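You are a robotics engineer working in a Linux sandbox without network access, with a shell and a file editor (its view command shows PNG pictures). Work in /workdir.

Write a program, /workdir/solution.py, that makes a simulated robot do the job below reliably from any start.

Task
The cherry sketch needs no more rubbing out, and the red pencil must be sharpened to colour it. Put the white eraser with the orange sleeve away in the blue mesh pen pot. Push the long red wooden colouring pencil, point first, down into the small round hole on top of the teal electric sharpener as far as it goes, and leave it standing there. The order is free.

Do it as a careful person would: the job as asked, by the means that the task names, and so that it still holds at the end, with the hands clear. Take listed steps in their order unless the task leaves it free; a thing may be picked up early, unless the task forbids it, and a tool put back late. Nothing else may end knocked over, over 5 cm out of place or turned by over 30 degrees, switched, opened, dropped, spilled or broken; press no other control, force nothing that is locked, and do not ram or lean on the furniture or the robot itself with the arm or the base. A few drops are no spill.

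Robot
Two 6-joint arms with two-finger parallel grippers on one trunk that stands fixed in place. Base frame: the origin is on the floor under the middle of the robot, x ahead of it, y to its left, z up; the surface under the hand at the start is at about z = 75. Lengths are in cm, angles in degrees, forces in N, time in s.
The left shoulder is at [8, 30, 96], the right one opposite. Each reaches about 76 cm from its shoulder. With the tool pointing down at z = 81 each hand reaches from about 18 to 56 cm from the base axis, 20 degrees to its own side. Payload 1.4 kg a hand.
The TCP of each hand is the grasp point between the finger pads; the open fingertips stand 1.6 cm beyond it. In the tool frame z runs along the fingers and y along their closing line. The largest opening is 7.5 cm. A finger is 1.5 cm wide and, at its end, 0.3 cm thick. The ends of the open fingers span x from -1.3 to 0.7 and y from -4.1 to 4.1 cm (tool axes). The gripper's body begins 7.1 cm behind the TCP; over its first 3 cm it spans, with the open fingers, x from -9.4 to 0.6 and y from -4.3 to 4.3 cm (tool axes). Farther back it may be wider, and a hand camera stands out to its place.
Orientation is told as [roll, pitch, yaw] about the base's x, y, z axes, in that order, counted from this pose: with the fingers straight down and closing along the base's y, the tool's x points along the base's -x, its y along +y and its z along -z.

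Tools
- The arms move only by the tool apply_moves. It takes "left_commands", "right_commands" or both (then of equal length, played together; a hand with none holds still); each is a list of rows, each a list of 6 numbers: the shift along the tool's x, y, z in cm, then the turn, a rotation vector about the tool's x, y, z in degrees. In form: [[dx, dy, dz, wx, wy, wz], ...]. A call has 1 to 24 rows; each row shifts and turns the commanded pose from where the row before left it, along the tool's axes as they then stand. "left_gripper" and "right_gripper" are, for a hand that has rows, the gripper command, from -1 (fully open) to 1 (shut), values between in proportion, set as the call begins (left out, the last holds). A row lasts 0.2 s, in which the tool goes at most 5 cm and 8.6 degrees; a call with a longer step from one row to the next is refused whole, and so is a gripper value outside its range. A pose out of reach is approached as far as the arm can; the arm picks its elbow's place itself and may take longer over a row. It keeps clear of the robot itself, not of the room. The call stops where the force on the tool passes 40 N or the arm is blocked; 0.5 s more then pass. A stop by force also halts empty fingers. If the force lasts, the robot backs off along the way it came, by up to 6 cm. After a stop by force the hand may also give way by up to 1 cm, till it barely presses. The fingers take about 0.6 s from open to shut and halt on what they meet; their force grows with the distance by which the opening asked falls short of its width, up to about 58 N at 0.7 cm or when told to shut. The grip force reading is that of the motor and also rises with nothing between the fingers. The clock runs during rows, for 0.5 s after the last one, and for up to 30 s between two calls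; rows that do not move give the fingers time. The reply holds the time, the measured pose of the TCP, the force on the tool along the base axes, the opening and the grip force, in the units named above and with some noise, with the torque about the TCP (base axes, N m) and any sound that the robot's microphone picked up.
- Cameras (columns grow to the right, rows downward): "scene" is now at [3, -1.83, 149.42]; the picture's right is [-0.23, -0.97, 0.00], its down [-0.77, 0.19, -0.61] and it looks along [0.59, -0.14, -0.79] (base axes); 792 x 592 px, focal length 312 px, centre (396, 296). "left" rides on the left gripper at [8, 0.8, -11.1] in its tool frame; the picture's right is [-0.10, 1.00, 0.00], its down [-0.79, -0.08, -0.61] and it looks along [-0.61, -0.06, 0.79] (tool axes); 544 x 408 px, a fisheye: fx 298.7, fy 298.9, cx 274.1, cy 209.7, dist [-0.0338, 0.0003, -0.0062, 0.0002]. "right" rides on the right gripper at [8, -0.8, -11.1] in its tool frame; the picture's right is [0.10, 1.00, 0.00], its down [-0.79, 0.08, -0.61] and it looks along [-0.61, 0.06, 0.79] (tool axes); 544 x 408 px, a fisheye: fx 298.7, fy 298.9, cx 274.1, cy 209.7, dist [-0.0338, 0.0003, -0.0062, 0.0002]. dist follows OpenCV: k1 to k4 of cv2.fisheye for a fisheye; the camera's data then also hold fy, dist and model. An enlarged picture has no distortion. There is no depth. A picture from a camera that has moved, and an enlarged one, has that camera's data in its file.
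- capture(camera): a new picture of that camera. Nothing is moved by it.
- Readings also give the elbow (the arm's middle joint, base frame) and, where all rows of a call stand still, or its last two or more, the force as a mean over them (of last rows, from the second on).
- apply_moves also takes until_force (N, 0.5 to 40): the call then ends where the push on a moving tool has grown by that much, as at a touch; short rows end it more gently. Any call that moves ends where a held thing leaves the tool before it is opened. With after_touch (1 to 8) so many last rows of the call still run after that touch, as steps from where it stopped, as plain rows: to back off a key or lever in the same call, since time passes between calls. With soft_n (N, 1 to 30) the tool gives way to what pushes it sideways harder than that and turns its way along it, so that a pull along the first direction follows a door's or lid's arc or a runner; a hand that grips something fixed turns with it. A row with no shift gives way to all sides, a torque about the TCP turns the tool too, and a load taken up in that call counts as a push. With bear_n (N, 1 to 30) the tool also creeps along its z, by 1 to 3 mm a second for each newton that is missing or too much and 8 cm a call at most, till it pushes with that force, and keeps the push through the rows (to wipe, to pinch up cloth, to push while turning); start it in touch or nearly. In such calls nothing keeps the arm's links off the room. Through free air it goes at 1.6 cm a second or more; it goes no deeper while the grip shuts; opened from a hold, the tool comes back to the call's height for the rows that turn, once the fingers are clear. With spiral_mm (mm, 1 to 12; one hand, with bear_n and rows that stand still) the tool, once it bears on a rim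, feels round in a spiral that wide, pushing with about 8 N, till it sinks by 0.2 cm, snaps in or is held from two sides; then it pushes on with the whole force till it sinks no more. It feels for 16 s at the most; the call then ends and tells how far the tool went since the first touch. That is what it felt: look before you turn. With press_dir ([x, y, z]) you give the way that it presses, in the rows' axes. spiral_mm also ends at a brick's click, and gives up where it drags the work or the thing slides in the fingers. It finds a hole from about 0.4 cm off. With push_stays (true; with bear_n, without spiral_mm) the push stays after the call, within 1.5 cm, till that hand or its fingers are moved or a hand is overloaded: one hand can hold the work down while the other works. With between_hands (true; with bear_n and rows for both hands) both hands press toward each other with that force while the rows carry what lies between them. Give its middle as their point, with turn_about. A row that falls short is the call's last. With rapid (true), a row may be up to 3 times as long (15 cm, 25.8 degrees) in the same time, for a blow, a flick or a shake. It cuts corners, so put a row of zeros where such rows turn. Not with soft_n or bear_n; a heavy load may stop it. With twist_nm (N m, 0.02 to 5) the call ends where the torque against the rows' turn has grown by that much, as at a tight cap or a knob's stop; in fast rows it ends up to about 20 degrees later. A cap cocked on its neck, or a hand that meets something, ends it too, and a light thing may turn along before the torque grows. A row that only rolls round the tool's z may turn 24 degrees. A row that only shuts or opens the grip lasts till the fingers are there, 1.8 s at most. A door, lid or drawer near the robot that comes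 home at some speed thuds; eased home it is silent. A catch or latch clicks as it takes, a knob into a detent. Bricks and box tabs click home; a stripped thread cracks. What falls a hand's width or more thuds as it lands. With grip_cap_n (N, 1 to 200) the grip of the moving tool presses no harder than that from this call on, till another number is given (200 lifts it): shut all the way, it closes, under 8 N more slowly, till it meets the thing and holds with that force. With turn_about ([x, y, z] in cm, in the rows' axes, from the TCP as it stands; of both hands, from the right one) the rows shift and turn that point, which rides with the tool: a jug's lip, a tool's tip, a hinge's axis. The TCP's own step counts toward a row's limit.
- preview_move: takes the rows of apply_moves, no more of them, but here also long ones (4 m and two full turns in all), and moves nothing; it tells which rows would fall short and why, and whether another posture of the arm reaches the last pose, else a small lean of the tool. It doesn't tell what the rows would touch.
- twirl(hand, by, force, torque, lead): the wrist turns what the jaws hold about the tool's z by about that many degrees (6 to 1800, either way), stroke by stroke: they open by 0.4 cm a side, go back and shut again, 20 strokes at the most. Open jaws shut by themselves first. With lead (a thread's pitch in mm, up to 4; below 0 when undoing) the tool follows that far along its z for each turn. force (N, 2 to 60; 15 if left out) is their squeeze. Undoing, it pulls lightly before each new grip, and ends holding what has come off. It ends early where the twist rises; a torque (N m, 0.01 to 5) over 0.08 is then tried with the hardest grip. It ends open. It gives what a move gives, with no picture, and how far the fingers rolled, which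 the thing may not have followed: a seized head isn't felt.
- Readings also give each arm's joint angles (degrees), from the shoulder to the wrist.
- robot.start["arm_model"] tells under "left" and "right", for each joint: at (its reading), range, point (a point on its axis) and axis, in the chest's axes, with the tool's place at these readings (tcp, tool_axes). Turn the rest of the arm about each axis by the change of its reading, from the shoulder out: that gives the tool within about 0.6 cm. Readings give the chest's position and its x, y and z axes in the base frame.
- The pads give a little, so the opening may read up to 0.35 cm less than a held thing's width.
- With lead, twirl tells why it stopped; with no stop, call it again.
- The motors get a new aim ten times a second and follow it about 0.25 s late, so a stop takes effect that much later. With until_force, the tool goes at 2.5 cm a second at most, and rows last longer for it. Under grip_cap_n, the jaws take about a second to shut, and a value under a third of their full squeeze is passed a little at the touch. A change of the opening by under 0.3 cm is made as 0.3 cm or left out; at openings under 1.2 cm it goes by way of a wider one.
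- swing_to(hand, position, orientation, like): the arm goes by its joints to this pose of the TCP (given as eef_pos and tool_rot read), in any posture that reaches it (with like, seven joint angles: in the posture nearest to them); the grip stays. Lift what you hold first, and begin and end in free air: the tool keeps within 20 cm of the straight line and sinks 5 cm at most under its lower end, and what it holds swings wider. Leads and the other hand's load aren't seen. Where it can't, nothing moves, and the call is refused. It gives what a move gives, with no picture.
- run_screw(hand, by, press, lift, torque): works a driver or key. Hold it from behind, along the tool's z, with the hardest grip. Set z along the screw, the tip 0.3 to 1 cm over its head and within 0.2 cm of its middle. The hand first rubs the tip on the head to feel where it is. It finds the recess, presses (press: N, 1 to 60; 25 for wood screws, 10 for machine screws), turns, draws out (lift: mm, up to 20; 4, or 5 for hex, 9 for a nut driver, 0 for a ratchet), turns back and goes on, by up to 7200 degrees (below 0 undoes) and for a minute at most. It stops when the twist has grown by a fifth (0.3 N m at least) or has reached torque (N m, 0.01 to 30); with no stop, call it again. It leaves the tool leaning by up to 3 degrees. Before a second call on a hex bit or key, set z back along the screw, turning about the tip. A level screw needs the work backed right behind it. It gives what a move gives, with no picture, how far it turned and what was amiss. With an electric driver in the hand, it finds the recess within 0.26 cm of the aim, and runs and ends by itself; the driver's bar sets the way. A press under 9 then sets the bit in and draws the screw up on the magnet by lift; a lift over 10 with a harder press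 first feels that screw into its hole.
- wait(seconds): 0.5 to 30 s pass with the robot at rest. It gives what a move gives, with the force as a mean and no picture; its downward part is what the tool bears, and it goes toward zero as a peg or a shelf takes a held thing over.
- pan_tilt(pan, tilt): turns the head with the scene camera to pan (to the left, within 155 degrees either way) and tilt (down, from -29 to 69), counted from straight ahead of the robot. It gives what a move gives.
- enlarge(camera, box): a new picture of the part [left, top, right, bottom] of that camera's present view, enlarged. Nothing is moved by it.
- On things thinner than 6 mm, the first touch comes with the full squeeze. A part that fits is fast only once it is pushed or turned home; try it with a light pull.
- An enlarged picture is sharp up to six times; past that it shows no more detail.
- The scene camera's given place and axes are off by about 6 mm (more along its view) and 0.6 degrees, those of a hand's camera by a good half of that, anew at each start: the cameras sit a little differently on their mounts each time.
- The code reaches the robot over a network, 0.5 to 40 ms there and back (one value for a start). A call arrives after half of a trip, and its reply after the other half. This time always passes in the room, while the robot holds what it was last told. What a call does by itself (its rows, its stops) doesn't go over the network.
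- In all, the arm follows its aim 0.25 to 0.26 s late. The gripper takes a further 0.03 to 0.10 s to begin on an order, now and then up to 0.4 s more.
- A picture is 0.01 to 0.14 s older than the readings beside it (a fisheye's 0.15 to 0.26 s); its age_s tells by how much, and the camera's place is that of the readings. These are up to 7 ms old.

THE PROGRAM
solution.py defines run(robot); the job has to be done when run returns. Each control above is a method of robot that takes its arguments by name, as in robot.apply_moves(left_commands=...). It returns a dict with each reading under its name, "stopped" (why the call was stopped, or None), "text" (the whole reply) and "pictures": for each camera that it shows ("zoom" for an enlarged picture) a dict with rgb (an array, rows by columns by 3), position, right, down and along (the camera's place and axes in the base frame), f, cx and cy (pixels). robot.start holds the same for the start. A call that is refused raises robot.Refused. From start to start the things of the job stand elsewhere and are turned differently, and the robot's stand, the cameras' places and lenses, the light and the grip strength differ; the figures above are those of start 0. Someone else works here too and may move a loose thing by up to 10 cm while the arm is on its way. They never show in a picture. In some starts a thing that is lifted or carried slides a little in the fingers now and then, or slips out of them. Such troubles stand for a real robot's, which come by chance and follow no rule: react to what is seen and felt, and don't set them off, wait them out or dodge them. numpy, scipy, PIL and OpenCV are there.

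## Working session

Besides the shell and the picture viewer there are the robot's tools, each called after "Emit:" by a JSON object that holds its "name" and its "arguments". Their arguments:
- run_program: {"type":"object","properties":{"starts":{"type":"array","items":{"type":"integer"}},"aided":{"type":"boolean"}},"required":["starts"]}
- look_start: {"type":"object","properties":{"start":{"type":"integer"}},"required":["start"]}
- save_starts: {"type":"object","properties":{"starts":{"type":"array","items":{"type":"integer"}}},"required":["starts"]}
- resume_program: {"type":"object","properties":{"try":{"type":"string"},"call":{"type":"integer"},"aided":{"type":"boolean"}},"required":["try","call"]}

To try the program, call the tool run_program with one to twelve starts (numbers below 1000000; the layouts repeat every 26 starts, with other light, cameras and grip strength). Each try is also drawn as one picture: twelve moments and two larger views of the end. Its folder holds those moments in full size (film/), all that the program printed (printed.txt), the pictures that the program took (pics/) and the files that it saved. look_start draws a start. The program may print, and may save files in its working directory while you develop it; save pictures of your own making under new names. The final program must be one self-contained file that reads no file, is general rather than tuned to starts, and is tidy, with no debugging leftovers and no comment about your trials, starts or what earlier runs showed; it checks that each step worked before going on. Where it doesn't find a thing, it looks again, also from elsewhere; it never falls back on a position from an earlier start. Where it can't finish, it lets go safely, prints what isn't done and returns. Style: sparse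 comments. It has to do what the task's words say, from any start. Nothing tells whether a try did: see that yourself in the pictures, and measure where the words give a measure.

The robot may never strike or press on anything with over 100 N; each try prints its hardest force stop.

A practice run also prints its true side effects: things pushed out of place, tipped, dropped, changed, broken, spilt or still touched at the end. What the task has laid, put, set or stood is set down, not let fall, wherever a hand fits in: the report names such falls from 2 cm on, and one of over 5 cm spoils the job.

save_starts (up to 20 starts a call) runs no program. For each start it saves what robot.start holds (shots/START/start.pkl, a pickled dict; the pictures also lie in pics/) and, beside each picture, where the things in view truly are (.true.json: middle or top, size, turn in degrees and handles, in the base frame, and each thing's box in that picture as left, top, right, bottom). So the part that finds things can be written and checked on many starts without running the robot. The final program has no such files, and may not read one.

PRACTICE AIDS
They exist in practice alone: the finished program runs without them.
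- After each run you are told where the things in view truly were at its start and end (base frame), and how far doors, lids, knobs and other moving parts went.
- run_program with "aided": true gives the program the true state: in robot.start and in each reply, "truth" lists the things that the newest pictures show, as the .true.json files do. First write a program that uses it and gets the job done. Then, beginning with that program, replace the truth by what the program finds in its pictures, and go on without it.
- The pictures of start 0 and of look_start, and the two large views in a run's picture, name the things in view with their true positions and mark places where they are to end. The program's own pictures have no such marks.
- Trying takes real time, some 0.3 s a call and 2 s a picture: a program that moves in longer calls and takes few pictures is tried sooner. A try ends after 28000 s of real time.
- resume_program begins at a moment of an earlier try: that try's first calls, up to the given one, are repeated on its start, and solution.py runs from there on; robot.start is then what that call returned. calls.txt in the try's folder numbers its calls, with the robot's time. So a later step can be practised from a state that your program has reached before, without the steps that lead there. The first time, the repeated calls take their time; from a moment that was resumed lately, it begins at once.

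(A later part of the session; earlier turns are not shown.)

```bash
cd /workdir && cat src/e_job.py
```

```text
# ---------------------------------------------------------------- the job

WORK_MIDDLE, WORK_HALF = np.array([56.0, -6.0, DESK]), (25, 42)
ATTEMPTS = 6
IN_POT = "in the pot"
STANDING_LENGTH = PENCIL_LENGTH - BORE_DEPTH


class Job:
    def __init__(self, robot):
        self.robot = robot
        self.readings = dict(robot.start)
        self.room = Room()
        self.arms = [Arm(robot, self.readings, self.room, name) for name in SIDE]
        self.arms[0].partner, self.arms[1].partner = self.arms[::-1]
        self.mounts, self.mount_errors = {}, {}
        for arm in self.arms:
            picture, (p, r) = robot.start["pictures"][arm.name], arm.pose
            self.mounts[arm] = reposed(picture, r.T @ (picture["position"] - p), r.T)
            self.mount_errors[arm] = camera_error(self.mounts[arm], arm.width)
        self.scene = None
        self.overview = None
        self.last_seen = {}

    # ------------------------------------------------------------ looking

    def corrected(self, arm, picture):
        return reposed(picture, picture["position"] + arm.pose[1] @ self.mount_errors[arm] - arm.sag * UP)

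    def capture(self, arm):
        return self.corrected(arm, self.robot.capture(camera=arm.name)["pictures"][arm.name])

    def close_up(self, arm, centre, size):
        """An enlarged picture of a box, by the arm's camera or, without an arm, by the scene camera."""
        view = self.scene
        if arm:
            mount, (p, r) = self.mounts[arm], arm.pose
            view = self.corrected(arm, reposed(mount, p + r @ mount["position"], r))
        uv = project(view, box_corners(centre, X, size))
        limit = np.array(view["rgb"].shape[1::-1])
        low, high = np.clip([uv.min(0), uv.max(0)], 0, limit)
        if (high - low).min() < 8:
            raise Trouble("the place is out of the camera's view")
        box = [int(v) for v in (*low, *high)]
        picture = self.robot.enlarge(camera=arm.name if arm else "scene", box=box)["pictures"]["zoom"]
        return self.corrected(arm, picture) if arm else picture

    def views(self):
        """Pictures of the desk with the region each covers: one overall, then closer, then from the hands."""
        yield self.overview, WORK_MIDDLE, WORK_HALF
        for y in (-2, 22, -26, 44, -48):
            centre = np.array([54.0, y, DESK])
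            yield self.close_up(None, centre + 4 * UP, (50, 40, 10)), centre, (27, 22)
        for arm in self.arms:
            side = SIDE[arm.name]
            for x, y, azimuth, lean in ((44, 12, 150, 15), (52, 0, 110, 35), (52, 34, 190, 20), (54, 22, 250, 15)):
                p, r = np.array([x, y * side, DESK + 18]), leaning(heading(azimuth * side), lean)
                if risk(arm, p[None], r[None], arm.opening)[0] < 3:
                    arm.travel(p, r)
                    yield self.capture(arm), p * FLAT + DESK * UP, (24, 24)
            arm.park()

    def search(self, name, finder):
        for picture, centre, half in self.views():
            found = finder(picture, centre, half)
            log('search', name, centre, found)  #DBG
            if found is not None:
                for arm in self.arms:
                    arm.park()
                return found
        raise Trouble("the %s was not found" % name)

    def closer(self, picture, centre, size):
        """A sharper picture of a box, by the camera that took this picture."""
        for arm in self.arms:
            if norm(picture["position"] - arm.pose[0]) < 20:
                return self.close_up(arm, centre, size)
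        return self.close_up(None, centre, size)

    def sharpener_in(self, picture, centre, half):
        mouth = find_mouth(picture, centre, half)
        return None if mouth is None else fit_sharpener(picture, mouth)

    def eraser_in(self, picture, centre, half):
        """The eraser, in the pot or on the desk; or None."""
        pot = self.room.pot
        if (np.abs(pot - centre)[:2] < np.array(half) - 6).all():
            closer = self.closer(picture, pot - 5 * UP, (11, 11, 11))
            seen = find_pot(closer, pot, (7, 7), 0.8)
            log('orange in pot', seen, seen is not None and orange_in_pot(closer, seen))  #DBG
            if seen is not None and orange_in_pot(closer, seen) > 1.0:
                return IN_POT
        for spot in eraser_spots(Plan(picture, centre + 0.6 * UP, half, 0.1))[:4]:
            eraser, quality = fit_eraser(self.closer(picture, spot, (10, 10, 2)), spot, [ERASER_SIZE, ERASER_ON_EDGE], 0.3)
            log('  eraser?', spot, eraser, quality)  #DBG
            if quality > 0.68:
                return eraser
        return None

    def pencil_in(self, picture, centre, half):
        """The red pencil, lying on the desk with its point in sight; or None."""
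        for shaft in find_shafts(Plan(picture, centre + 0.4 * UP, half, 0.1))[:3]:
            if shaft.seen > 5:
                middle, along = shaft.ends.mean(0), unit(shaft.ends[0] - shaft.ends[1])
                closer = self.closer(picture, middle, (*(12 + 14 * np.abs(along[:2])), 1))
                shaft = trace_shaft(closer, middle, along, np.cross(UP, along))
            log('  pencil?', shaft)  #DBG
            if shaft and shaft.seen > 8 and 0.5 < shaft.width < 0.98 and shaft.wood[0] > max(0.35, shaft.wood[1] + 0.25):
                return pencil_of(shaft)
        return None

    def clear_view(self):
        """Puts down whatever is held and takes both arms aside."""
        for arm in sorted(self.arms, key=lambda a: a.held is not None):
            if arm.held and arm.width > EMPTY_GRIP:
                self.lay_down(arm)
            arm.held, arm.sag = None, 0.0
            if arm.height < DESK + SHARPENER_HEIGHT + 4:
                arm.shift(6 * UP)
            arm.park()

    def survey(self):
        """Finds the desk's edge and what stands and lies on it."""
        if self.scene is None:
            self.robot.pan_tilt(pan=-5, tilt=54)
            self.scene = self.robot.capture(camera="scene")["pictures"]["scene"]
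            self.room.eye = self.scene["position"]
        self.overview = self.close_up(None, WORK_MIDDLE + 4 * UP, (2 * WORK_HALF[0], 2 * WORK_HALF[1], 8))
        desk = Plan(self.overview, WORK_MIDDLE + 0.6 * UP, WORK_HALF, 0.15)
        low = opened(~(desk.yellow | desk.white | desk.blue | desk.teal), 0.75 / desk.cell)
        self.room.clutter = desk.points[::2, ::2][low[::2, ::2]]
        self.room.front = desk.points[0, np.argmax(desk.yellow.mean(0) > 0.4), 0]
        log('front', self.room.front)  #DBG
        self.room.sharpener = self.search("sharpener", self.sharpener_in)
        self.room.pot = self.search("pen pot", find_pot)

    def sight_eraser(self, arm, eraser):
        for spot in eraser_spots(Plan(self.capture(arm), eraser.centre, (9, 9), 0.08))[:3]:
            seen, quality = fit_eraser(self.close_up(arm, spot, (7.5, 7.5, 2)), spot, [ERASER_SIZE, ERASER_ON_EDGE], 1.2)
            log('  sight eraser', seen, quality)  #DBG
            if quality > 0.6:
                return seen._replace(centre=seen.centre * FLAT + UP * (DESK + seen.size[2] / 2))
        raise Trouble("the eraser is no longer where it was")

    def sight_held_eraser(self, arm):
        """How the eraser sits in the fingers, fitted as if hand and eraser were back on the desk."""
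        held, (p, r) = arm.held, arm.pose
        picture = self.close_up(arm, p + r @ held.centre, (8, 8, 4))
        centre = UP * (DESK + held.size[2] / 2)
        p0, r0 = pose_for(held, centre, X, -UP)
        picture = reposed(picture, p0 + r0 @ r.T @ (picture["position"] - p), r0 @ r.T)
        for spot in eraser_spots(Plan(picture, centre, (5, 2.5), 0.08))[:1]:
            seen, quality = fit_eraser(picture, spot, [held.size], 0.35)
            log('  held eraser', in_hand(seen, p0, r0).centre, held.centre, seen.along, quality)  #DBG
            if quality > 0.6 and seen.along[0] > 0.9:
                return held._replace(centre=in_hand(seen, p0, r0).centre * [1, 0, 1])
        return held

    def sight_pencil(self, arm, pencil):
        plan = Plan(self.capture(arm), pencil.centre, (12, 7), 0.06, pencil.along, np.cross(UP, pencil.along))
        for shaft in find_shafts(plan, np.arange(-25.0, 26)):
            log('  sight pencil', shaft)  #DBG
            if shaft.seen < 4 or not 0.45 < shaft.width < 1.0:
                continue
            order = np.argsort(-shaft.ends @ pencil.along)
            shaft = shaft._replace(ends=shaft.ends[order], wood=shaft.wood[order])
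            seen = pencil_of(shaft)
            slid = (seen.centre - pencil.centre) @ seen.along
            if norm(shaft.ends[0] - shaft.ends[1]) > PAINTED_LENGTH - 1 or shaft.wood[0] > 0.35 and slid > -3:
                return seen
            return seen._replace(centre=seen.centre - slid * seen.along)
        raise Trouble("the pencil is no longer where it was")

    def sight_offered(self, taker, pencil):
        """The pencil in the other hand as the taker sees it: in the plane of the pads, as near as its length tells."""
        p, r = taker.partner.pose
        picture = self.capture(taker)
        pads = pencil.centre + pencil.along * ((p - pencil.centre) @ pencil.along)
        across = unit(np.cross(r[:, 1], pencil.along))
        for shaft in find_shafts(Plan(picture, pads - 6.5 * pencil.along, (6, 9), 0.06, pencil.along, across),
                                 np.arange(-45.0, 46)):
            order = np.argsort(shaft.ends @ pencil.along)
            blunt, front = shaft.ends[order]
            along, scale = unit(front - blunt), PAINTED_LENGTH / norm(front - blunt)
            log('  sight offered', shaft, norm(np.cross(pads - blunt, along)), (pads - blunt) @ along, scale)  #DBG
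            if shaft.seen > 4 and 0.5 < shaft.width < 1.05 and norm(np.cross(pads - blunt, along)) < 5.0:
                if shaft.wood[order[1]] > 0.35 and 0.85 < scale < 1.15:
                    blunt = picture["position"] + scale * (blunt - picture["position"])
                return pencil._replace(centre=blunt + along * PENCIL_LENGTH / 2, along=along)
        raise Trouble("the pencil does not show in the other hand")

    def sight_upright(self, watcher):
        """Both ends of the red shaft over the mouth, from the scene camera's and the watcher's views together."""
        mouth, pictures, shafts = self.room.sharpener.mouth, [], []
        for arm, tilt_doubt in ((None, 0.5), (watcher, 4.0)):
            picture = self.close_up(arm, mouth + 6 * UP, (7, 7, 18))
            spot = find_mouth(picture, mouth, (7, 7))
            if spot is None:
                raise Trouble("the sharpener's mouth is not in sight")
            pictures.append(centred_on_funnel(picture, spot, mouth, tilt_doubt))
            shafts.append(upright_shaft(pictures[-1], mouth))
            log('  upright', spot, picture['position'], pictures[-1]['position'], turn_size(camera_axes(picture).T, camera_axes(pictures[-1]).T), shafts[-1])  #DBG
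            if shafts[-1] is None:
                raise Trouble("the pencil does not show over the sharpener")
        eye, camera = (picture["position"] for picture in pictures)
        normal = np.cross(*(shafts[0].ends - eye))
        rays = shafts[1].ends - camera
        return camera + rays * (((eye - camera) @ normal) / (rays @ normal))[:, None], shafts[1].wood

    # ------------------------------------------------------------ picking up and putting down

    def approach(self, name, thing, plan, sight):
        """Brings the open fingers down to the desk around a lying thing, looking at it on the way."""
        same_place = norm(thing.centre - self.last_seen.get(name, 0)) < 1.0
        self.last_seen[name] = thing.centre
        grasp = plan(self.arms, thing)
        if grasp is None:
            raise Trouble("the %s is out of reach" % name)
        arm, hover, felt = grasp.arm, plan_first_look(grasp), False
        for look in range(9):
            log('grasp', arm.name, grasp.cost, grasp.position, angle(grasp.axes[:, 2], -UP), grasp.opening, hover - grasp.position)  #DBG
            if arm.opening != grasp.opening:
                arm.grip(grasp.opening)
            arm.travel(hover, grasp.axes)
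            arm.settle(hover, within=0.6)
            seen = sight(arm, thing)
            error = (seen.centre - thing.centre) * FLAT
            if not same_place and (norm(error) > 3.0 or abs(seen.along @ thing.along) < 0.9):
                raise Trouble("the %s may have been moved" % name)
            self.room.shift(error)
            thing, grasp, last = seen, plan([arm], seen, grasp), grasp
            if grasp is None:
                raise Trouble("the %s is out of reach" % name)
            steady = norm(grasp.position - last.position) < 1.2 and turn_size(grasp.axes, last.axes) < 12
            if look > 1 and steady and grasp.opening == last.opening:
                arm.slide(arm.aim[0] + (grasp.position - arm.pose[0]) * FLAT - 0.5 * UP, grasp.axes)
                arm.settle(grasp.position * FLAT + UP * arm.height, within=0.25, tries=2)
                off = arm.lower(grasp.position[2] + arm.sag, 1.8)
                if abs(off) < 0.6 or felt and off < 1.0:
                    return grasp
                if felt or off > 2.0:
                    arm.failed_grasps.append(grasp.axes)
                    raise Trouble("the fingers came down on something")
                arm.sag, felt = arm.sag + off, True
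            hover = grasp.position + UP * (arm.sag + (3.0 if look else 6.5))
        raise Trouble("the hand did not come to rest over the %s" % name)

    def pick_up(self, name, thing, plan, sight):
        """Takes a lying thing from the desk and returns the arm that holds it."""
        grasp = self.approach(name, thing, plan, sight)
        arm, width = grasp.arm, grasp.held.size[0 if abs(grasp.held.along[1]) > 0.7 else 1]
        if abs(grasp.axes[2, 1]) > 0.1 and width + 1.2 < grasp.opening:
            arm.grip(width + 0.8)
            arm.lower(arm.height - 0.4, 1.0)
        arm.grip(0)
        if not max(EMPTY_GRIP, width - 0.7) < arm.width < width + 0.3:
            arm.grip(grasp.opening)
            arm.failed_grasps.append(grasp.axes)
            raise Trouble("the fingers missed the %s" % name)
        arm.held, arm.sag = grasp.held, 0.0
        arm.shift(5.5 * UP, 1.0)
        return arm

    def lay_down(self, arm):
        goal = plan_rest(arm)
        if goal:
            arm.travel(goal.position + 4 * UP, goal.axes)
        arm.lower(goal.position[2] if goal else DESK + 1.5, 1.8)
        arm.grip(min(arm.width + 2, FULL_OPENING))
        arm.shift(7 * UP, 1.0)

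    # ------------------------------------------------------------ the eraser

    def hover_over_pot(self, arm):
        """Centres the held eraser over the pot by the hand's camera. Returns the pose in which to let go."""
        for look in range(5):
            goal = plan_release(arm, arm.held)
            if goal is None:
                raise Trouble("the eraser cannot go into the pot as it is held")
            if look and norm((goal.position - arm.pose[0]) * FLAT) < 1.0 and turn_size(goal.axes, arm.aim[1]) < 12:
                return goal
            centres, radii = tool_balls(arm.name, goal.position, goal.axes, arm.width, arm.held)
            above = goal.position + UP * (self.room.pot[2] + 2.0 - (centres[:, 2] - radii).min())
            arm.travel(above, goal.axes)
            arm.settle(above, within=0.4)
            arm.held = self.sight_held_eraser(arm)
            pot = find_pot(self.capture(arm), self.room.pot, (12, 12), 0.8)
            log('pot', self.room.pot, pot, goal.cost, goal.position, angle(goal.axes[:, 2], -UP))  #DBG
            if pot is None:
                raise Trouble("the pen pot is no longer where it was")
            self.room.pot = pot
        raise Trouble("the hand did not come to rest over the pen pot")

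    def stow_eraser(self):
        """One go at the eraser. True once it is seen lying in the pot."""
        eraser = self.search("eraser", self.eraser_in)
        if eraser is IN_POT:
            return True
        arm = self.pick_up("eraser", eraser, plan_eraser_grasp, self.sight_eraser)
        goal = self.hover_over_pot(arm)
        arm.slide(arm.aim[0] + (goal.position - arm.pose[0]) * FLAT - UP, goal.axes)
        lag = arm.lag
        while arm.height > goal.position[2] + 0.3:
            drift = (goal.position - arm.pose[0]) * FLAT
            arm.shift(0.7 * drift - UP * min(1.0, arm.height - goal.position[2]), 0.7)
            if arm.lag > lag + 2.2:
                arm.shift(8 * UP, 1.0)
                raise Trouble("the hand met the pen pot")
        arm.grip(arm.width + 1.0)
        arm.shift(UP * (self.room.pot[2] + 7 - arm.height), 1.0)
        return False

    # ------------------------------------------------------------ the pencil

    def take_offered(self, taker, pencil, side):
        """Closes in on the offered pencil by sight and grips it. Returns how it is then held."""
        for look in range(5):
            seen = self.sight_offered(taker, pencil)
            offset = (taker.partner.pose[0] - seen.centre) @ seen.along
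            if not 0.0 < offset < 9.0:
                raise Trouble("the pencil has slid too far in the fingers")
            hold = TAKER_HOLD._replace(centre=TAKER_HOLD.centre + max(0.0, GIVER_OFFSET - 1 - offset) * TAKER_ALONG)
            p, r = pose_for(hold, seen.centre, seen.along, side)
            if joints(taker.name, p, r)[1] < 0 or turn_size(r, taker.aim[1]) > 30:
                raise Trouble("the pencil has turned too far in the fingers")
            centred = look > 0 and abs((p - taker.pose[0]) @ r[:, 1]) < 1.0
            pencil, p = seen, p if centred else p + 3.5 * r @ BACK_OFF
            taker.slide(taker.aim[0] + p - taker.pose[0], r, 1.0)
            taker.settle(p, within=0.25, tries=3)
            if centred:
                taker.grip(0)
                if EMPTY_GRIP < taker.width < 1.05:
                    return hold
                break
        raise Trouble("the other hand missed the pencil")

    def hand_over(self, giver):
        """Passes the pencil to the other hand, which takes it near the blunt end and pointing along it."""
        taker = giver.partner
        found = plan_handover(giver)
        if found is None:
            raise Trouble("there is no room to hand the pencil over")
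        p, r, side = found
        taker.grip(TAKER_OPENING)
        giver.travel(p, r)
        pencil = placed(giver.held, *giver.pose)
        p, r = pose_for(TAKER_HOLD, pencil.centre, pencil.along, side)
        taker.travel(p + 7 * r @ BACK_OFF, r)
        try:
            taker.held = self.take_offered(taker, pencil, side)
        except Trouble:
            taker.grip(TAKER_OPENING)
            taker.shift(-6 * taker.aim[1][:, 2], 1.0)
            raise
        giver.grip(3.0)
        giver.shift(-5.5 * giver.aim[1][:, 2], 1.0)
        giver.park()
        return taker

    def align(self, arm, watcher):
        """Brings the pencil upright with its point just over the mouth. Returns how far over."""
        mouth = self.room.sharpener.mouth
        for look in range(8):
            (low, high), wood = self.sight_upright(watcher)
            if wood[0] < 0.2:
                raise Trouble("the pencil's point does not show")
            along = unit(low - high)
            point = low + PENCIL_CONE * along
            miss, tilt, gap = norm((point - mouth) * FLAT), angle(along, -UP), point[2] - mouth[2]
            log('align', point - mouth, along, tilt)  #DBG
            if miss < 0.25 + 0.03 * look and tilt < 3 + 0.4 * look and 0.2 < gap < 1.8:
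                return gap
            p, r = arm.pose
            spin = turn_between(along, -UP) if tilt > 2.5 else np.eye(3)
            p = mouth + UP * (1.0 if tilt < 10 and miss < 2.5 else 2.5) + spin @ (p - point)
            if joints(arm.name, p, spin @ r)[1] < 0:
                raise Trouble("the pencil has turned too far in the fingers")
            if gap < 0.3:
                arm.shift(UP * (2.0 - gap))
            arm.slide(arm.aim[0] + p - arm.pose[0], spin @ arm.aim[1], 1.0)
            arm.settle(p, within=0.12)
        raise Trouble("the pencil could not be brought over the mouth")

    def push_in(self, arm, watcher):
        """Sinks the held pencil to the bottom of the bore."""
        for _ in range(3):
            gap = self.align(arm, watcher)
            bottom = arm.height - gap - BORE_DEPTH
            if 0.6 < arm.lower(bottom, 1.2) < BORE_DEPTH - 0.8:
                arm.feel_in()
            if -1.5 < arm.height - bottom < 0.8:
                return
            arm.shift(UP * (bottom + BORE_DEPTH + 3 - arm.aim[0][2]), 1.0)
        raise Trouble("the pencil did not go into the hole")

    def insert(self, arm):
        watcher, mouth = arm.partner, self.room.sharpener.mouth
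        goal = plan_insertion(arm, arm.held)
        if goal is None:
            raise Trouble("the pencil cannot go into the sharpener as it is held")
        arm.travel(goal.position + 4 * UP, goal.axes)
        deep = goal.position - BORE_DEPTH * UP
        stages = (goal.position + UP, deep, withdrawn(deep, goal.axes))
        watch = plan_watch(watcher, [arm_balls(arm.name, joints(arm.name, p, goal.axes)[0], 5.0) for p in stages])
        if watch is None:
            raise Trouble("there is no place to watch the sharpener from")
        watcher.grip(FULL_OPENING)
        watcher.travel(*watch)
        self.push_in(arm, watcher)
        self.room.pencil_stands = True
        for pushes_left in (2, 1, 0):
            p, r = arm.pose
            arm.grip(5.0)
            arm.slide(withdrawn(p, r), step=1.0)
            arm.park()
            (_, top), _ = self.sight_upright(watcher)
            proud = norm(top - mouth) - STANDING_LENGTH
            log('stands', top - mouth, proud)  #DBG
            if proud < 0.6:
                return
            if pushes_left:
                arm.travel(withdrawn(p, r), r)
                arm.slide(p, step=1.0)
                arm.grip(0)
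                arm.feel_in()
        raise Trouble("the pencil does not go all the way in")

    def pencil_stands(self):
        """Whether the scene camera shows the pencil standing in the mouth, about as high as it should."""
        mouth = self.room.sharpener.mouth
        shaft = upright_shaft(self.close_up(None, mouth + 6 * UP, (7, 7, 18)), mouth)
        log('scene stands', shaft and shaft.ends - mouth)  #DBG
        return bool(shaft) and norm(shaft.ends[0] - mouth) < 1.8 and abs(norm(shaft.ends[1] - mouth) - STANDING_LENGTH) < 2.5

    def stand_pencil(self):
        """One go at the pencil. True once it is seen standing in the sharpener."""
        self.room.pencil_stands = self.pencil_stands()
        if self.room.pencil_stands:
            return True
        arm = self.pick_up("pencil", self.search("pencil", self.pencil_in), plan_pencil_grasp, self.sight_pencil)
        direct = plan_insertion(arm, arm.held)
        passed = plan_insertion(arm.partner, TAKER_HOLD) if -arm.held.centre @ arm.held.along > 2.5 else None
        if cost_of(passed, np.inf) + 2 < cost_of(direct, np.inf):
            self.insert(self.hand_over(arm))
        elif direct:
            self.insert(arm)
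        return False

    # ------------------------------------------------------------ the whole

    def attempt(self, step):
        for _ in range(ATTEMPTS):
            try:
                self.clear_view()
                self.survey()
                if step():
                    return True
            except (Trouble, self.robot.Refused) as trouble:
                print("Trying again:", trouble)
                log("TROUBLE", trouble)  #DBG
        return False


def run(robot):
    job = Job(robot)
    eraser_done = job.attempt(job.stow_eraser)
    pencil_done = job.attempt(job.stand_pencil)
    job.clear_view()
    print(eraser_done, pencil_done)
```

```bash
cd /workdir && cat src/b_see.py && cat src/dbg.py
```

```text
# ---------------------------------------------------------------- seeing

Shaft = namedtuple("Shaft", "ends width seen wood")
PAINTED_LENGTH = PENCIL_LENGTH - PENCIL_CONE
FINGER_OUTLINE = np.array([[-2.88, 0, -1.72], [-0.7, 0, 1.28], [0.7, 0, 1.28],
                           [0.7, 0.23, 1.28], [0.7, 0.55, -0.72], [0.7, 1.25, -2.72]])


def camera_axes(picture):
    return np.array([picture["right"], picture["down"], picture["along"]])


def reposed(picture, position, spin=np.eye(3)):
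    """The picture with its camera turned and put elsewhere."""
    return dict(picture, position=position, **{k: spin @ picture[k] for k in ("right", "down", "along")})


def project(picture, points):
    d = (points - picture["position"]) @ camera_axes(picture).T
    if picture.get("model") == "fisheye":
        off = np.maximum(np.hypot(d[..., 0], d[..., 1]), 1e-9)
        t = np.arctan2(off, d[..., 2])
        scale = t * np.polyval([*picture["dist"][::-1], 1], t * t) / off
    else:
        scale = 1 / np.maximum(d[..., 2], 1e-3)
    focal = np.array([picture["f"], picture.get("fy", picture["f"])])
    return d[..., :2] * scale[..., None] * focal + [picture["cx"] - 0.5, picture["cy"] - 0.5]


def sample(picture, image, points):
    """The values of an image of this picture where the points appear; zero outside it."""
    uv = np.clip(project(picture, points), -9, 9999).astype(np.float32)
    flat = uv if uv.ndim == 3 else uv[None]
    values = cv2.remap(image, flat[..., 0], flat[..., 1], cv2.INTER_LINEAR)
    return values if uv.ndim == 3 else values[0]


def disc(diameter):
    size = 2 * int(diameter / 2) + 1
    return cv2.getStructuringElement(cv2.MORPH_ELLIPSE, (size, size))


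def opened(mask, diameter):
    return cv2.morphologyEx(mask.astype(np.uint8), cv2.MORPH_OPEN, disc(diameter)) > 0


def closed(mask, diameter):
    return cv2.morphologyEx(mask.astype(np.uint8), cv2.MORPH_CLOSE, disc(diameter)) > 0


def pixels_per_cm(picture, point):
    return picture["f"] / norm(point - picture["position"])


def ring(centre, radius, count=72):
    return centre + radius * heading(np.arange(count) * 360.0 / count)


class Colours:
    """Masks of the colours that matter in an RGB image."""

    def __init__(self, rgb):
        smooth = cv2.GaussianBlur(rgb.astype(np.float32) / 255, (0, 0), 0.8)
        hue, sat, val = cv2.split(cv2.cvtColor(smooth, cv2.COLOR_RGB2HSV))
        hue[hue > 300] -= 360

        def tint(low, high, least_sat, least_val):
            return (hue > low) & (hue < high) & (sat > least_sat) & (val > least_val)

        self.red = tint(-14, 16, 0.42, 0.13)
        self.orange = tint(11, 37, 0.5, 0.22)
        self.wood = tint(12, 44, 0.2, 0.25) & (sat < 0.68)
        self.yellow = tint(38, 66, 0.68, 0.2)
        self.teal = tint(140, 207, 0.26, 0.1)
        self.blue = tint(208, 250, 0.36, 0.12)
        self.white = (sat < 0.3) & (val > 0.42)
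        self.pale = (sat < 0.5) & (val > 0.25)
        self.dark = val < 0.22


class Plan(Colours):
    """A picture redrawn to scale on a plane; columns run along e1 and rows along e2."""

    def __init__(self, picture, centre, half, cell, e1=X, e2=Y):
        self.picture, self.centre, self.cell, self.e1, self.e2 = picture, centre, cell, e1, e2
        self.u, self.v = (np.arange(-int(h / cell), int(h / cell) + 1) * cell for h in half)
        self.points = self.place(*np.meshgrid(self.u, self.v))
        super().__init__(sample(picture, picture["rgb"], self.points))

    def place(self, u, v):
        return self.centre + np.multiply.outer(u, self.e1) + np.multiply.outer(v, self.e2)

    def pattern(self, rule, reach):
        """A filter kernel that holds rule(distance from its middle), scaled to sum to one."""
        steps = np.arange(-int(reach / self.cell), int(reach / self.cell) + 1) * self.cell
        kernel = rule(np.hypot(*np.meshgrid(steps, steps))).astype(np.float32)
        return kernel / kernel.sum()

    def share(self, mask, inner, outer):
        """For each cell, the share of the mask between two distances from it."""
        kernel = self.pattern(lambda r: (r >= inner) & (r <= outer), outer)
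        return cv2.filter2D(mask.astype(np.float32), -1, kernel, borderType=cv2.BORDER_CONSTANT)

    def peaks(self, score, least, apart, most=4):
        score, found = score.copy(), []
        while len(found) < most and score.max() > least:
            found.append(self.points[np.unravel_index(score.argmax(), score.shape)])
            score[norm(self.points - found[-1]) < apart] = -1
        return found


def climb(score, start, steps, rounds=5):
    """Pattern search for the highest score, halving the steps each round."""
    best, steps = np.array(start, float), np.array(steps, float)
    top = score(best)
    for _ in range(rounds):
        for _ in range(12):
            tries = [best + sign * step for step in np.diag(steps) for sign in (1, -1)]
            scores = [score(t) for t in tries]
            if max(scores) <= top:
                break
            best, top = tries[int(np.argmax(scores))], max(scores)
        steps /= 2
    return best, top


def camera_error(mount, opening):
    """How far a hand's camera sits from its given place, judged by the outlines of the fingertips."""
    corners = FINGER_OUTLINE + Y * opening / 2
    edge = np.vstack([np.linspace(a, b, 12) for a, b in zip(corners, corners[1:])])
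    outward = 0.07 * np.repeat([-Y, -Y, X, Y, Y], 12, 0)
    outer, inner = (np.vstack([points, points * [1, -1, 1]]) for points in (edge + outward, edge - outward))
    light = np.log(cv2.GaussianBlur(mount["rgb"].max(-1).astype(np.float32), (0, 0), 0.8) + 20)
    moves = axes(X, FINGERTIP - mount["position"]).T

    def contrast(k):
        return np.minimum(sample(mount, light, outer - k @ moves) - sample(mount, light, inner - k @ moves), 0.6).mean()

    steps = np.linspace(-0.9, 0.9, 13)
    k, best = climb(contrast, max(zip(*grid(steps, steps, (-0.7, 0, 0.7))), key=contrast), (0.1, 0.1, 0.3))
    return k @ moves if best > 0.25 else np.zeros(3)


def trace_shaft(picture, centre, along, across):
    """Follows a thin red band from near centre and returns its ends, or None."""
    for _ in range(3):
        strip = Plan(picture, centre, (19, 1.4), 0.05, along, across)
        red = closed(strip.red, 5)
        core = red[np.abs(strip.v) < 0.26].mean(0) > 0.5
        columns = np.nonzero(core)[0]
        if len(columns) < 30:
            return None
        runs = np.split(columns, np.nonzero(np.diff(columns) > 1)[0] + 1)
        runs = [run for run in runs if len(run) > 9]
        chains = [np.concatenate(runs[i:j + 1]) for i in range(len(runs)) for j in range(i, len(runs))
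                  if (runs[j][-1] - runs[i][0]) * strip.cell < PAINTED_LENGTH + 2.5 or i == j]
        if not chains:
            return None
        labels = np.cumsum(np.diff(red, axis=0, prepend=False), axis=0) * red
        band = (labels == labels[np.abs(strip.v) < 0.26].max(0)) & red
        widths = band.sum(0) * strip.cell
        thin = (widths > 0.4) & (widths < 1.1)
        columns = max(chains, key=lambda c: thin[c].sum() - 0.15 * (c[-1] - c[0]))
        good = columns[thin[columns]]
        if len(good) < 30:
            return None
        middles = (band[:, good] * strip.v[:, None]).sum(0) / band[:, good].sum(0)
        line = least_squares(lambda k: k[0] + k[1] * strip.u[good] - middles, [0.0, 0.0],
                             loss="cauchy", f_scale=0.04).x
        ends = strip.place(strip.u[columns[[0, -1]]], line[0] + line[1] * strip.u[columns[[0, -1]]])
        normal = np.cross(along, across)
        centre, along = ends.mean(0), unit(ends[1] - ends[0])
        across = np.cross(normal, along)
    wood = []
    for end, outward in ((ends[0], -along), (ends[1], along)):
        beyond = Plan(picture, end + 0.65 * outward, (0.4, 0.15), 0.05, outward, across)
        wood.append(beyond.wood.mean() - 0.5 * (beyond.yellow | beyond.white).mean())
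    order = np.argsort(wood)[::-1]
    straight = np.abs(line[0] + line[1] * strip.u[good] - middles) < 0.12
    return Shaft(ends[order], np.median(widths[good]), straight.sum() * strip.cell, np.array(wood)[order])


def find_shafts(plan, directions=np.arange(180.0)):
    """Thin red bands in a plan, the longest first. The end that shows more bare wood comes first."""
    red = closed(plan.red, 0.25 / plan.cell)
    rows, columns = np.nonzero(red & ~opened(red, 1.15 / plan.cell))
    uv = np.stack([plan.u[columns], plan.v[rows]], -1)[::max(1, len(rows) // 6000)]
    normals = heading(directions + 90)[:, :2]
    profile = np.r_[[-0.5] * 5, [0.0] * 2, [1.0] * 7, [0.0] * 2, [-0.5] * 5]
    shafts = []
    for _ in range(5):
        if len(uv) < 20:
            break
        offsets = uv @ normals.T
        bins = np.round((offsets - offsets.min()) / 0.1).astype(int) + 10
        votes = np.array([np.convolve(np.bincount(b, minlength=bins.max() + 11), profile, "same") for b in bins.T])
        k, peak = np.unravel_index(votes.argmax(), votes.shape)
        near = np.abs(bins[:, k] - peak)
        if not (near <= 3).any():
            break
        middle = np.median(uv[near <= 3] @ [normals[k, 1], -normals[k, 0]])
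        across = normals[k, 0] * plan.e1 + normals[k, 1] * plan.e2
        along = normals[k, 1] * plan.e1 - normals[k, 0] * plan.e2
        centre = plan.centre + across * (offsets.min() + (peak - 10) * 0.1) + along * middle
        shaft = trace_shaft(plan.picture, centre, along, across)
        if shaft:
            shafts.append(shaft)
        uv = uv[near > 6]
    return sorted(shafts, key=lambda s: -s.seen)


def pencil_of(shaft):
    forward = unit(shaft.ends[0] - shaft.ends[1])
    return Bar(shaft.ends[0] + (PENCIL_CONE - PENCIL_LENGTH / 2) * forward, forward, PENCIL_SIZE)


def box_corners(centre, along, size):
    signs = np.array(grid(*[(-0.5, 0.5)] * 3)).T
    return centre + (signs * size) @ np.array([along, np.cross(UP, along), UP])


def outline(picture, corners, origin, shape):
    """The share of each pixel of a crop that a convex solid covers."""
    uv = project(picture, corners) - origin
    hull = cv2.convexHull(np.round((uv - 0.7 * unit(uv - uv.mean(0) + 1e-6)) * 16).astype(np.int32))
    return cv2.fillConvexPoly(np.zeros(shape, np.uint8), hull, 255, cv2.LINE_AA, 4) / np.float32(255)


def eraser_spots(plan):
    """Places in a plan where an orange patch of about the sleeve's size lies."""
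    orange = opened(closed(plan.orange, 0.7 / plan.cell) & (plan.orange | ~plan.red), 0.6 / plan.cell)
    count, labels, stats, _ = cv2.connectedComponentsWithStats(orange.astype(np.uint8))
    areas = stats[:, cv2.CC_STAT_AREA] * plan.cell ** 2
    kept = sorted((k for k in range(1, count) if 2 < areas[k] < 60), key=lambda k: abs(np.log(areas[k] / 10)))
    return [plan.points[labels == k].mean(0) for k in kept]


def fit_eraser(picture, spot, sizes, height_doubt):
    """Fits the eraser's shape to the orange patch at spot. Returns it with the quality of the match."""
    density = pixels_per_cm(picture, spot)
    shrink = min(1.0, 20 / density)
    rgb = cv2.resize(picture["rgb"], None, fx=shrink, fy=shrink, interpolation=cv2.INTER_AREA)
    picture = dict(picture, **{k: picture[k] * shrink for k in ("f", "fy", "cx", "cy") if k in picture})
    density *= shrink
    reach = int(5.5 * density)
    origin = project(picture, spot).round() - reach
    shape = (2 * reach + 1,) * 2
    colours = Colours(cv2.warpAffine(rgb, np.float32([[1, 0, -origin[0]], [0, 1, -origin[1]]]), shape))
    lettered = closed(colours.orange, 0.5 * density) & (colours.orange | ~colours.red)
    orange = opened(lettered, 0.25 * density).astype(np.float32)
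    known = 1 - cv2.dilate(opened(colours.dark, 0.3 * density).astype(np.float32), disc(3))
    pale = colours.pale * (1 - orange) * known
    other = known * (1 - orange) - pale
    orange *= known
    moves = axes(UP, spot - picture["position"]).T

    def parts(k, size):
        sleeve, along = spot + UP * (size[2] - ERASER_SIZE[2]) / 2 + k[:3] @ moves, heading(k[3])
        bare = sleeve + along * size[0] / 2
        cover = outline(picture, box_corners(sleeve, along, (SLEEVE_LENGTH, *size[1:])), origin, shape)
        end = outline(picture, box_corners(bare, along, (size[0] - SLEEVE_LENGTH, *size[1:])), origin, shape)
        if (picture["position"] - sleeve) @ along > SLEEVE_LENGTH / 2:
            return sleeve, cover * (1 - end), end
        return sleeve, cover, end * (1 - cover)

    def match(k, size):
        sleeve, cover, end = parts(k, size)
        hit = np.vdot(cover, orange)
        right = hit + 0.5 * np.vdot(end, pale)
        wrong = orange.sum() - hit + np.vdot(cover, other + 0.25 * pale) + 0.5 * np.vdot(end, other)
        return right / (right + wrong + 1) - 0.02 * ((sleeve[2] - DESK - size[2] / 2) / height_doubt) ** 2

    starts = [(np.array([0, 0, 0, yaw]), size) for size in sizes for yaw in np.arange(0, 360, 20.0)]
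    fits = [(*climb(lambda k: match(k, size), k, (0.4, 0.4, 0.8, 8), 1), size) for k, size in starts]
    fits = [(*climb(lambda k: match(k, size), k, (0.2, 0.2, 0.6, 4), 4), size)
            for k, _, size in sorted(fits, key=lambda f: -f[1])[:4]]
    k, quality, size = max(fits, key=lambda f: f[1] + 0.03 * (f[2] == ERASER_SIZE))
    along = heading(k[3])
    return Bar(parts(k, size)[0] + along * (size[0] - SLEEVE_LENGTH) / 2, along, size), quality


def orange_in_pot(picture, pot):
    """The area of orange that shows on the floor of the pot."""
    floor = Plan(picture, pot * FLAT + UP * (DESK + 1.5), (5.5, 5.5), 0.04)
    orange = opened(closed(floor.orange, 0.4 / floor.cell), 0.3 / floor.cell)
    if not orange.any() or norm(np.median(floor.points[orange], 0) - floor.centre) > POT_RADIUS - 0.4:
        return 0.0
    return orange.sum() * floor.cell ** 2


def find_pot(picture, centre, half, height_doubt=0.2):
    """The middle of the pot's rim near centre, or None."""
    level = centre * FLAT + UP * (DESK + POT_HEIGHT - 0.3)
    density = pixels_per_cm(picture, level)
    colours = Colours(picture["rgb"])
    solid = opened(colours.blue, 0.22 * density).astype(np.float32)
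    solid = cv2.GaussianBlur(solid, (0, 0), max(0.14 * density, 0.6))
    plan = Plan(picture, level, half, 0.12)
    blue = sample(picture, solid, plan.points)
    rim = POT_RADIUS - 0.15
    rough = plan.share(blue, rim - 0.25, rim + 0.25) - 0.5 * plan.share(blue, rim + 0.8, rim + 1.2) \
        - 0.5 * plan.share(blue, rim - 1.4, rim - 0.9)
    best, best_score = None, 0.55
    for spot in plan.peaks(rough, 0.12, 1.5):
        moves = axes(UP, spot - picture["position"]).T

        def score(k):
            c = spot + k @ moves
            return sample(picture, solid, ring(c, rim, 120)).mean() - 0.02 * ((c[2] - level[2]) / height_doubt) ** 2

        k, on_rim = climb(score, np.zeros(3), (0.2, 0.2, 0.4))
        found = spot + k @ moves
        floor = np.vstack([ring(found - UP * (POT_HEIGHT - 0.7), r, 24) for r in (2.5, 3.5)])
        filled = sample(picture, colours.blue.astype(np.float32), floor).mean()
        around = sample(picture, solid, ring(found, rim + 1.0)).mean()
        if on_rim > 0.3 and on_rim + 0.5 * filled - 0.5 * around > best_score:
            best, best_score = found + 0.3 * UP, on_rim + 0.5 * filled - 0.5 * around
    return best


def find_mouth(picture, centre, half):
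    """The middle of the funnel, a round island in the teal, on the level of the sharpener's top; or None."""
    plan = Plan(picture, centre * FLAT + UP * (DESK + SHARPENER_HEIGHT), half, 0.1)
    score = plan.share(plan.teal, 1.2, 1.6) - plan.share(plan.teal, 0, 0.8) - plan.share(plan.yellow, 0, 0.8)
    for spot in plan.peaks(score, 0.45, 2.0):
        for _ in range(2):
            edge = funnel_edge(picture, spot)
            if len(edge) < 30:
                break
            fit = least_squares(lambda k: norm(edge[:, :2] - k[:2]) - k[2], [*spot[:2], FUNNEL_RADIUS],
                                loss="cauchy", f_scale=0.05)
            spot = np.r_[fit.x[:2], spot[2]]
        else:
            if abs(fit.x[2] / FUNNEL_RADIUS - 1) < 0.25 and (np.abs(fit.fun) < 0.15).sum() > 36:
                return spot
    return None


def funnel_edge(picture, spot):
    """Points at which the teal begins, going outward from spot."""
    radii = np.arange(0.4, 1.7, 0.02)
    spokes = heading(np.arange(0, 360, 5.0))
    rgb = sample(picture, picture["rgb"], spot + radii[:, None, None] * spokes)
    colours = Colours(rgb)
    teal = cv2.blur(colours.teal.astype(np.float32), (1, 7))
    first = (teal > 0.5).argmax(0)
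    found = (teal > 0.95).any(0) & (first > 0) & ~colours.red[radii > 0.85].any(0)
    return (spot + radii[first, None] * spokes)[found]


def centred_on_funnel(picture, spot, mouth, tilt_doubt):
    """The picture with its camera placed so that the funnel seen at spot lies level at mouth."""
    rays = funnel_edge(picture, spot) - picture["position"]

    def camera(k):
        spin = Rotation.from_rotvec([k[3], k[4], 0], degrees=True).as_matrix()
        return mouth + k[:3] + spin @ (picture["position"] - spot) * k[5], spin

    def misses(k):
        eye, spin = camera(k)
        turned = rays @ spin.T
        hits = eye + turned * (mouth[2] - eye[2]) / turned[:, 2:]
        return np.r_[norm(hits - mouth) - FUNNEL_RADIUS, k[2], 0.04 * k[3:5] / tilt_doubt, 4 * (k[5] - 1) / tilt_doubt ** 2]

    return reposed(picture, *camera(least_squares(misses, [0, 0, 0, 0, 0, 1.0], loss="soft_l1", f_scale=0.04).x))


def upright_shaft(picture, mouth):
    """The red shaft that rises over the mouth, its lower end first; or None."""
    across = unit(np.cross(UP, mouth - picture["position"]))
    plan = Plan(picture, mouth + 7.5 * UP, (7.5, 8), 0.06, UP, across)
    for shaft in find_shafts(plan, np.arange(-40.0, 41)):
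        order = np.argsort(shaft.ends[:, 2])
        if shaft.seen > 3 and 0.5 < shaft.width < 1.0 and norm(shaft.ends[order[0]] - mouth) < 12:
            return shaft._replace(ends=shaft.ends[order], wood=shaft.wood[order])
    return None


def fit_sharpener(picture, mouth):
    """The way the sharpener faces, from its teal outline."""
    shape = picture["rgb"].shape[:2]
    teal = closed(Colours(picture["rgb"]).teal, pixels_per_cm(picture, mouth)).astype(np.float32)
    turret = outline(picture, np.vstack([ring(mouth - UP * 0.5, 2.6), ring(mouth - UP * 3, 3.0)]), 0, shape)

    def overlap(facing):
        body = box_corners(mouth * FLAT - 1.8 * facing + UP * (DESK + 4.4), facing, (11, 8.4, 8.2))
        return (np.maximum(outline(picture, body, 0, shape), turret) * (teal - 0.5)).sum()

    return Sharpener(mouth, max(heading(np.arange(0, 360, 5.0)), key=overlap))
import time as _t
_log=open('log.txt','w')
np.set_printoptions(precision=2,suppress=True,linewidth=400)
def _f(x):
    if isinstance(x,(float,np.floating)): return '%.2f'%x
    if isinstance(x,np.ndarray): return '['+' '.join('%.2f'%v for v in x.ravel())+']'
    if isinstance(x,Bar): return _f(x.centre)+'@%.0f'%np.degrees(np.arctan2(x.along[1],x.along[0]))+(' edge' if x.size[2]>2 else '')
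    if isinstance(x,tuple): return '('+' '.join(_f(v) for v in x)+')'
    return str(x)
def log(*a): print(*[_f(x) for x in a],file=_log,flush=True)
def truth(readings,n):
    t=[t for t in readings.get('truth',[]) if t['name']==n];return t[0] if t else None
_last={}
def trace(arm,reply,options):
    p,r=arm.pose;pc,rc=arm.aim
    extra=[l for l in reply['text'].split('\n') if not l.startswith(('left','right','chest','head pan','clock'))]
    o=''
    if arm.held:
        t=truth(reply,'blunt colouring pencil' if arm.held.size[0]>9 else 'eraser')
        if t: o=f"true {t['centre']} {t['yaw']} {t['tilt']} inhand {r.T@(np.array(t['centre'])-p)-arm.held.centre}"
    for n in ('pen pot','electric pencil sharpener','eraser','blunt colouring pencil'):
        t=truth(reply,n)
        if t:
            c=np.array(t['centre']);held=any(a.held and (a.held.size[0]>9)==(n[0]=='b') and n[:2] in('bl','er') for a in (arm,arm.partner))
            if not held and (n not in _last or norm(c-_last[n])>0.25): log('TRUE',n[:8],c,t['tilt'],'moved %.1f'%norm(c-_last[n]) if n in _last else '',reply['clock'],p)
            _last[n]=c
    log('     mv',arm.name[0],reply['clock'],'at',p,'err',p-pc,round(turn_size(r,rc),1),'F',reply[arm.name+'_force'],'w',arm.width,reply['stopped'] or '',extra or '',o)
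```

```bash
cd /workdir && cat build.sh sm.sh lg.sh mv.sh rep.py t4.py; ls runs runs/010 runs/010/* | head -80
```

```text
#!/bin/bash
cd /workdir
if [ "$1" = final ]; then cat src/a_geom.py src/b_see.py src/c_rig.py src/d_plan.py src/e_job.py | grep -v '#DBG' > solution.py
else cat src/a_geom.py src/b_see.py src/c_rig.py src/dbg.py src/d_plan.py src/e_job.py > solution.py; fi
python3 -c "import ast;ast.parse(open('solution.py').read())"; wc -l solution.py
#!/bin/bash
# short summary of runs
for d in /workdir/runs/$1*; do echo "== $(basename $d) $(tail -1 $d/calls.txt | cut -d' ' -f2)s"; grep -h '^TROUBLE\|lower\|^stands\|^TRUE.*moved\|^align' $d/log.txt | sed 's/  */ /g; s/^align \(\[[^]]*\]\) \[[^]]*\]/A \1/; s/ lower: off/ off/; s/^\(TRUE.*moved [0-9.]* [0-9.]*\).*/\1/' | cut -c1-100 | tr '\n' ';' | cut -c1-${2:-900}; echo; done
#!/bin/bash
# lg.sh run [from to] : log without moves
grep -n -v '^     mv\|^search\|^front\|^orange\|^scene stands None' /workdir/runs/$1/log.txt | sed 's/  */ /g' | cut -c1-190 | sed -n "${2:-1},${3:-40}p"
#!/bin/bash
sed -n "$2,$3p" /workdir/runs/$1/log.txt | sed "s/  */ /g; s/\['stops so far: [0-9]*'\]//" | cut -c1-${4:-170}
def rep(f,*pairs):
    s=open('/workdir/src/'+f+'.py').read()
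    for a,b in zip(pairs[::2],pairs[1::2]):
        assert s.count(a)==1,(f,s.count(a),a)
        s=s.replace(a,b)
    open('/workdir/src/'+f+'.py','w').write(s)
def between(f,a,b,new):
    s=open('/workdir/src/'+f+'.py').read();i=s.index(a);j=s.index(b,i) if b else len(s)
    open('/workdir/src/'+f+'.py','w').write(s[:i]+new+s[j:])
from dev import *
import pickle
def setup(s):
    T={}
    for k in (s,s+26):
        if k<40: T={**shot_truth(k),**T}
    rd=pickle.load(open(f'shots/{s}/start.pkl','rb'));room=Room();room.eye=np.array([3,0,149.4]);room.front=38
    L,R=Arm(None,rd,room,'left'),Arm(None,rd,room,'right');L.partner,R.partner=R,L
    room.pot=np.array(T['pen pot']['centre'])*FLAT+UP*84.8
    m=T["sharpener's mouth"];room.sharpener=Sharpener(np.array(m['top'])*FLAT+UP*86.8,heading(m['yaw']-90.))
    e=T['eraser'];return L,R,room,Bar(np.array(e['centre']),heading(float(e['yaw'])),ERASER_SIZE),Bar(np.array(T['blunt colouring pencil']['centre']),-X,PENCIL_SIZE)
def az(v): return round(np.degrees(np.arctan2(v[1],v[0])))
def des(r): return f"[lean {angle(r[:,2],-UP):.0f} cam {az(r[:,0])}]"
if __name__=='__main__':
  for s in range(26):
    try: L,R,room,e,pc=setup(s)
    except KeyError as k: print(s,'missing',k);continue
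    t=time.time();g=plan_eraser_grasp([L,R],e);o=f'{s} E {g.arm.name[0]} {g.cost:.1f} {des(g.axes)} op {g.opening:.1f}'
    rel=plan_release(g.arm,g.held);rel=rel and rel[1:]
    o+=f' rel {des(rel[1])} d {84.8-(rel[0]+rel[1]@FINGERTIP)[2]:.1f}' if rel else ' REST'
    o+=f' {time.time()-t:.1f}s';t=time.time()
    g=plan_pencil_grasp([L,R],pc);o+=f' | P {g.arm.name[0]} {g.cost:.1f} {des(g.axes)} op {g.opening} {time.time()-t:.1f}s';t=time.time()
    g.arm.held=g.held;h=plan_handover(g.arm)
    if h: b=placed(g.held,*h[:2]);o+=f' H {b.centre} {az(b.along)} {angle(b.along,UP)-90:.0f}'
    else: o+=' NOHAND'
    i=plan_insertion(L,TAKER_HOLD);o+=f' ic {i.cost:.1f}';i=i[1:];o+=f' I {az(i[1][:,2])}'
    w=plan_watch(R,[arm_balls('left',joints('left',p,i[1])[0],op) for p,op in((i[0]+UP,1),(i[0]-UP*4,5),(withdrawn(i[0]-UP*4,i[1]),5))])
    o+=f' W {des(w[1])}' if w else ' NOWATCH'
    print(o,f'{time.time()-t:.1f}s')
runs:
003_start6
004_start6
005_start0
005_start2
005_start26
005_start28
006_start6
007_start40
008_start41
008_start42
008_start43
008_start44
008_start45
008_start46
009_start41
010_start41
010_start42
010_start43
010_start44
010_start46
010_start47
011_start44
012_start44
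013_start44
014_start44ls: cannot access 'runs/010': No such file or directory
ls: cannot access 'runs/010/*': No such file or directory
```

```bash
cd /workdir && grep -n "align\|TRUE elec\|lower" runs/010_start41/log.txt | cut -c1-150 | tail -20; n=$(grep -n "^align" runs/010_start41/log.txt | tail -1 | cut -d: -f1); ./mv.sh 010_start41 $n $((n+22)) 200
```

```text
2:TRUE electric [59.70 29.90 80.90] 0  2.00 [39.38 30.03 94.06]
35:   lower: off 0.43
83:   lower: off 0.81
97:   lower: off 0.00
117:align [-0.11 0.50 3.56] [-0.01 -0.03 -1.00] 1.55
123:align [0.12 0.17 1.16] [0.01 -0.02 -1.00] 1.45
127:TRUE electric [60.00 29.80 81.00] 3 moved 0.3 142.80 [59.82 27.84 94.61]
129:TRUE electric [60.30 29.70 81.20] 6 moved 0.4 144.00 [60.17 27.72 94.64]
131:TRUE electric [59.70 29.90 80.90] 0 moved 0.7 145.10 [59.31 28.10 94.33]
133:   lower: off 1.38
align [0.12 0.17 1.16] [0.01 -0.02 -1.00] 1.45
 mv l 139.00 at [59.61 28.13 96.89] err [-0.04 -0.00 0.56] 0.50 F [0.7, 0.3, 2.6] w 0.63 true [59.2, 28.6, 95.9] -44.0 178 inhand [-0.47 0.09 -0.59]
 mv l 140.30 at [59.56 28.10 95.61] err [-0.00 0.01 0.88] 0.60 F [-0.3, 0.8, 1.6] w 0.63 true [59.1, 28.6, 94.6] -44.0 178 inhand [-0.42 0.08 -0.63]
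 mv l 141.70 at [59.50 28.00 94.55] err [-0.01 -0.08 1.42] 0.90 F [2.2, 1.0, 4.7] w 0.63 true [59.0, 28.5, 93.6] -43.0 178 inhand [-0.46 0.06 -0.7 ]
TRUE electric [60.00 29.80 81.00] 3 moved 0.3 142.80 [59.82 27.84 94.61]
 mv l 142.80 at [59.82 27.84 94.61] err [0.33 -0.28 2.28] 2.60 F [1.0, 0.6, 5.6] w 0.59 true [59.4, 28.3, 93.7] -43.0 177 inhand [-0.54 0.07 -0.68]
TRUE electric [60.30 29.70 81.20] 6 moved 0.4 144.00 [60.17 27.72 94.64]
 mv l 144.00 at [60.17 27.72 94.64] err [0.89 -0.54 3.18] 4.70 F [0.5, 1.7, 6.9] w 0.59 true [59.8, 28.1, 93.8] -44.0 175 inhand [-0.65 0.02 -0.67]
TRUE electric [59.70 29.90 80.90] 0 moved 0.7 145.10 [59.31 28.10 94.33]
 mv l 145.10 at [59.31 28.10 94.33] err [0.03 -0.16 0.87] 1.60 F [-3.5, -0.9, 0.1] w 0.59 true [58.9, 28.6, 93.4] -43.0 178 inhand [-0.51 0.12 -0.66]
 lower: off 1.38
 mv l 163.90 at [60.15 28.00 92.31] err [0.00 0.00 0.00] 0.00 F [-2.9, 3.6, 13.3] w 0.63 ['the left tool went since the first touch: [0.51, 0.0, -0.01]'] true [59.4, 28.4, 91.7] -45.0 177 inhand [-0.7
TRUE blunt co [59.40 28.70 91.60] 175 moved 0.3 165.40 [59.57 29.88 87.46]
 mv l 165.40 at [59.57 29.88 87.46] err [-0.58 1.88 -4.85] 8.60 F [-0.9, 0.4, 1.9] w 4.96 
 mv l 167.90 at [53.98 34.94 88.58] err [-0.55 1.25 -4.73] 9.60 F [3.8, 1.4, -1.3] w 4.96 
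 mv l 171.50 at [35.28 45.83 92.47] err [-1.32 -0.44 -1.54] 9.00 F [2.8, 0.1, 0.6] w 4.96 
 upright [58.88 28.04 86.80] [3.02 -0.66 149.21] [3.91 0.37 149.75] 0.63 ([58.99 28.99 85.92 58.71 29.52 101.31] 0.70 15.20 [0.00 -0.48])
 upright [60.56 31.20 86.80] [45.81 -3.62 102.92] [46.49 -2.51 103.37] 4.17 ([58.99 28.98 86.42 59.37 28.83 99.96] 0.75 13.50 [0.00 -0.35])
stands [0.91 1.16 13.02] -0.20
 mv r 176.40 at [36.83 -46.39 93.98] err [0.23 -0.12 -0.03] 0.70 F [3.9, -1.2, 0.3] w 7.51 
front 41.30
search sharpener [56.00 -6.00 75.00] ([58.88 28.03 86.80] [-0.42 -0.91 0.00])
search pen pot [56.00 -6.00 75.00] [48.11 -28.00 84.83]
```

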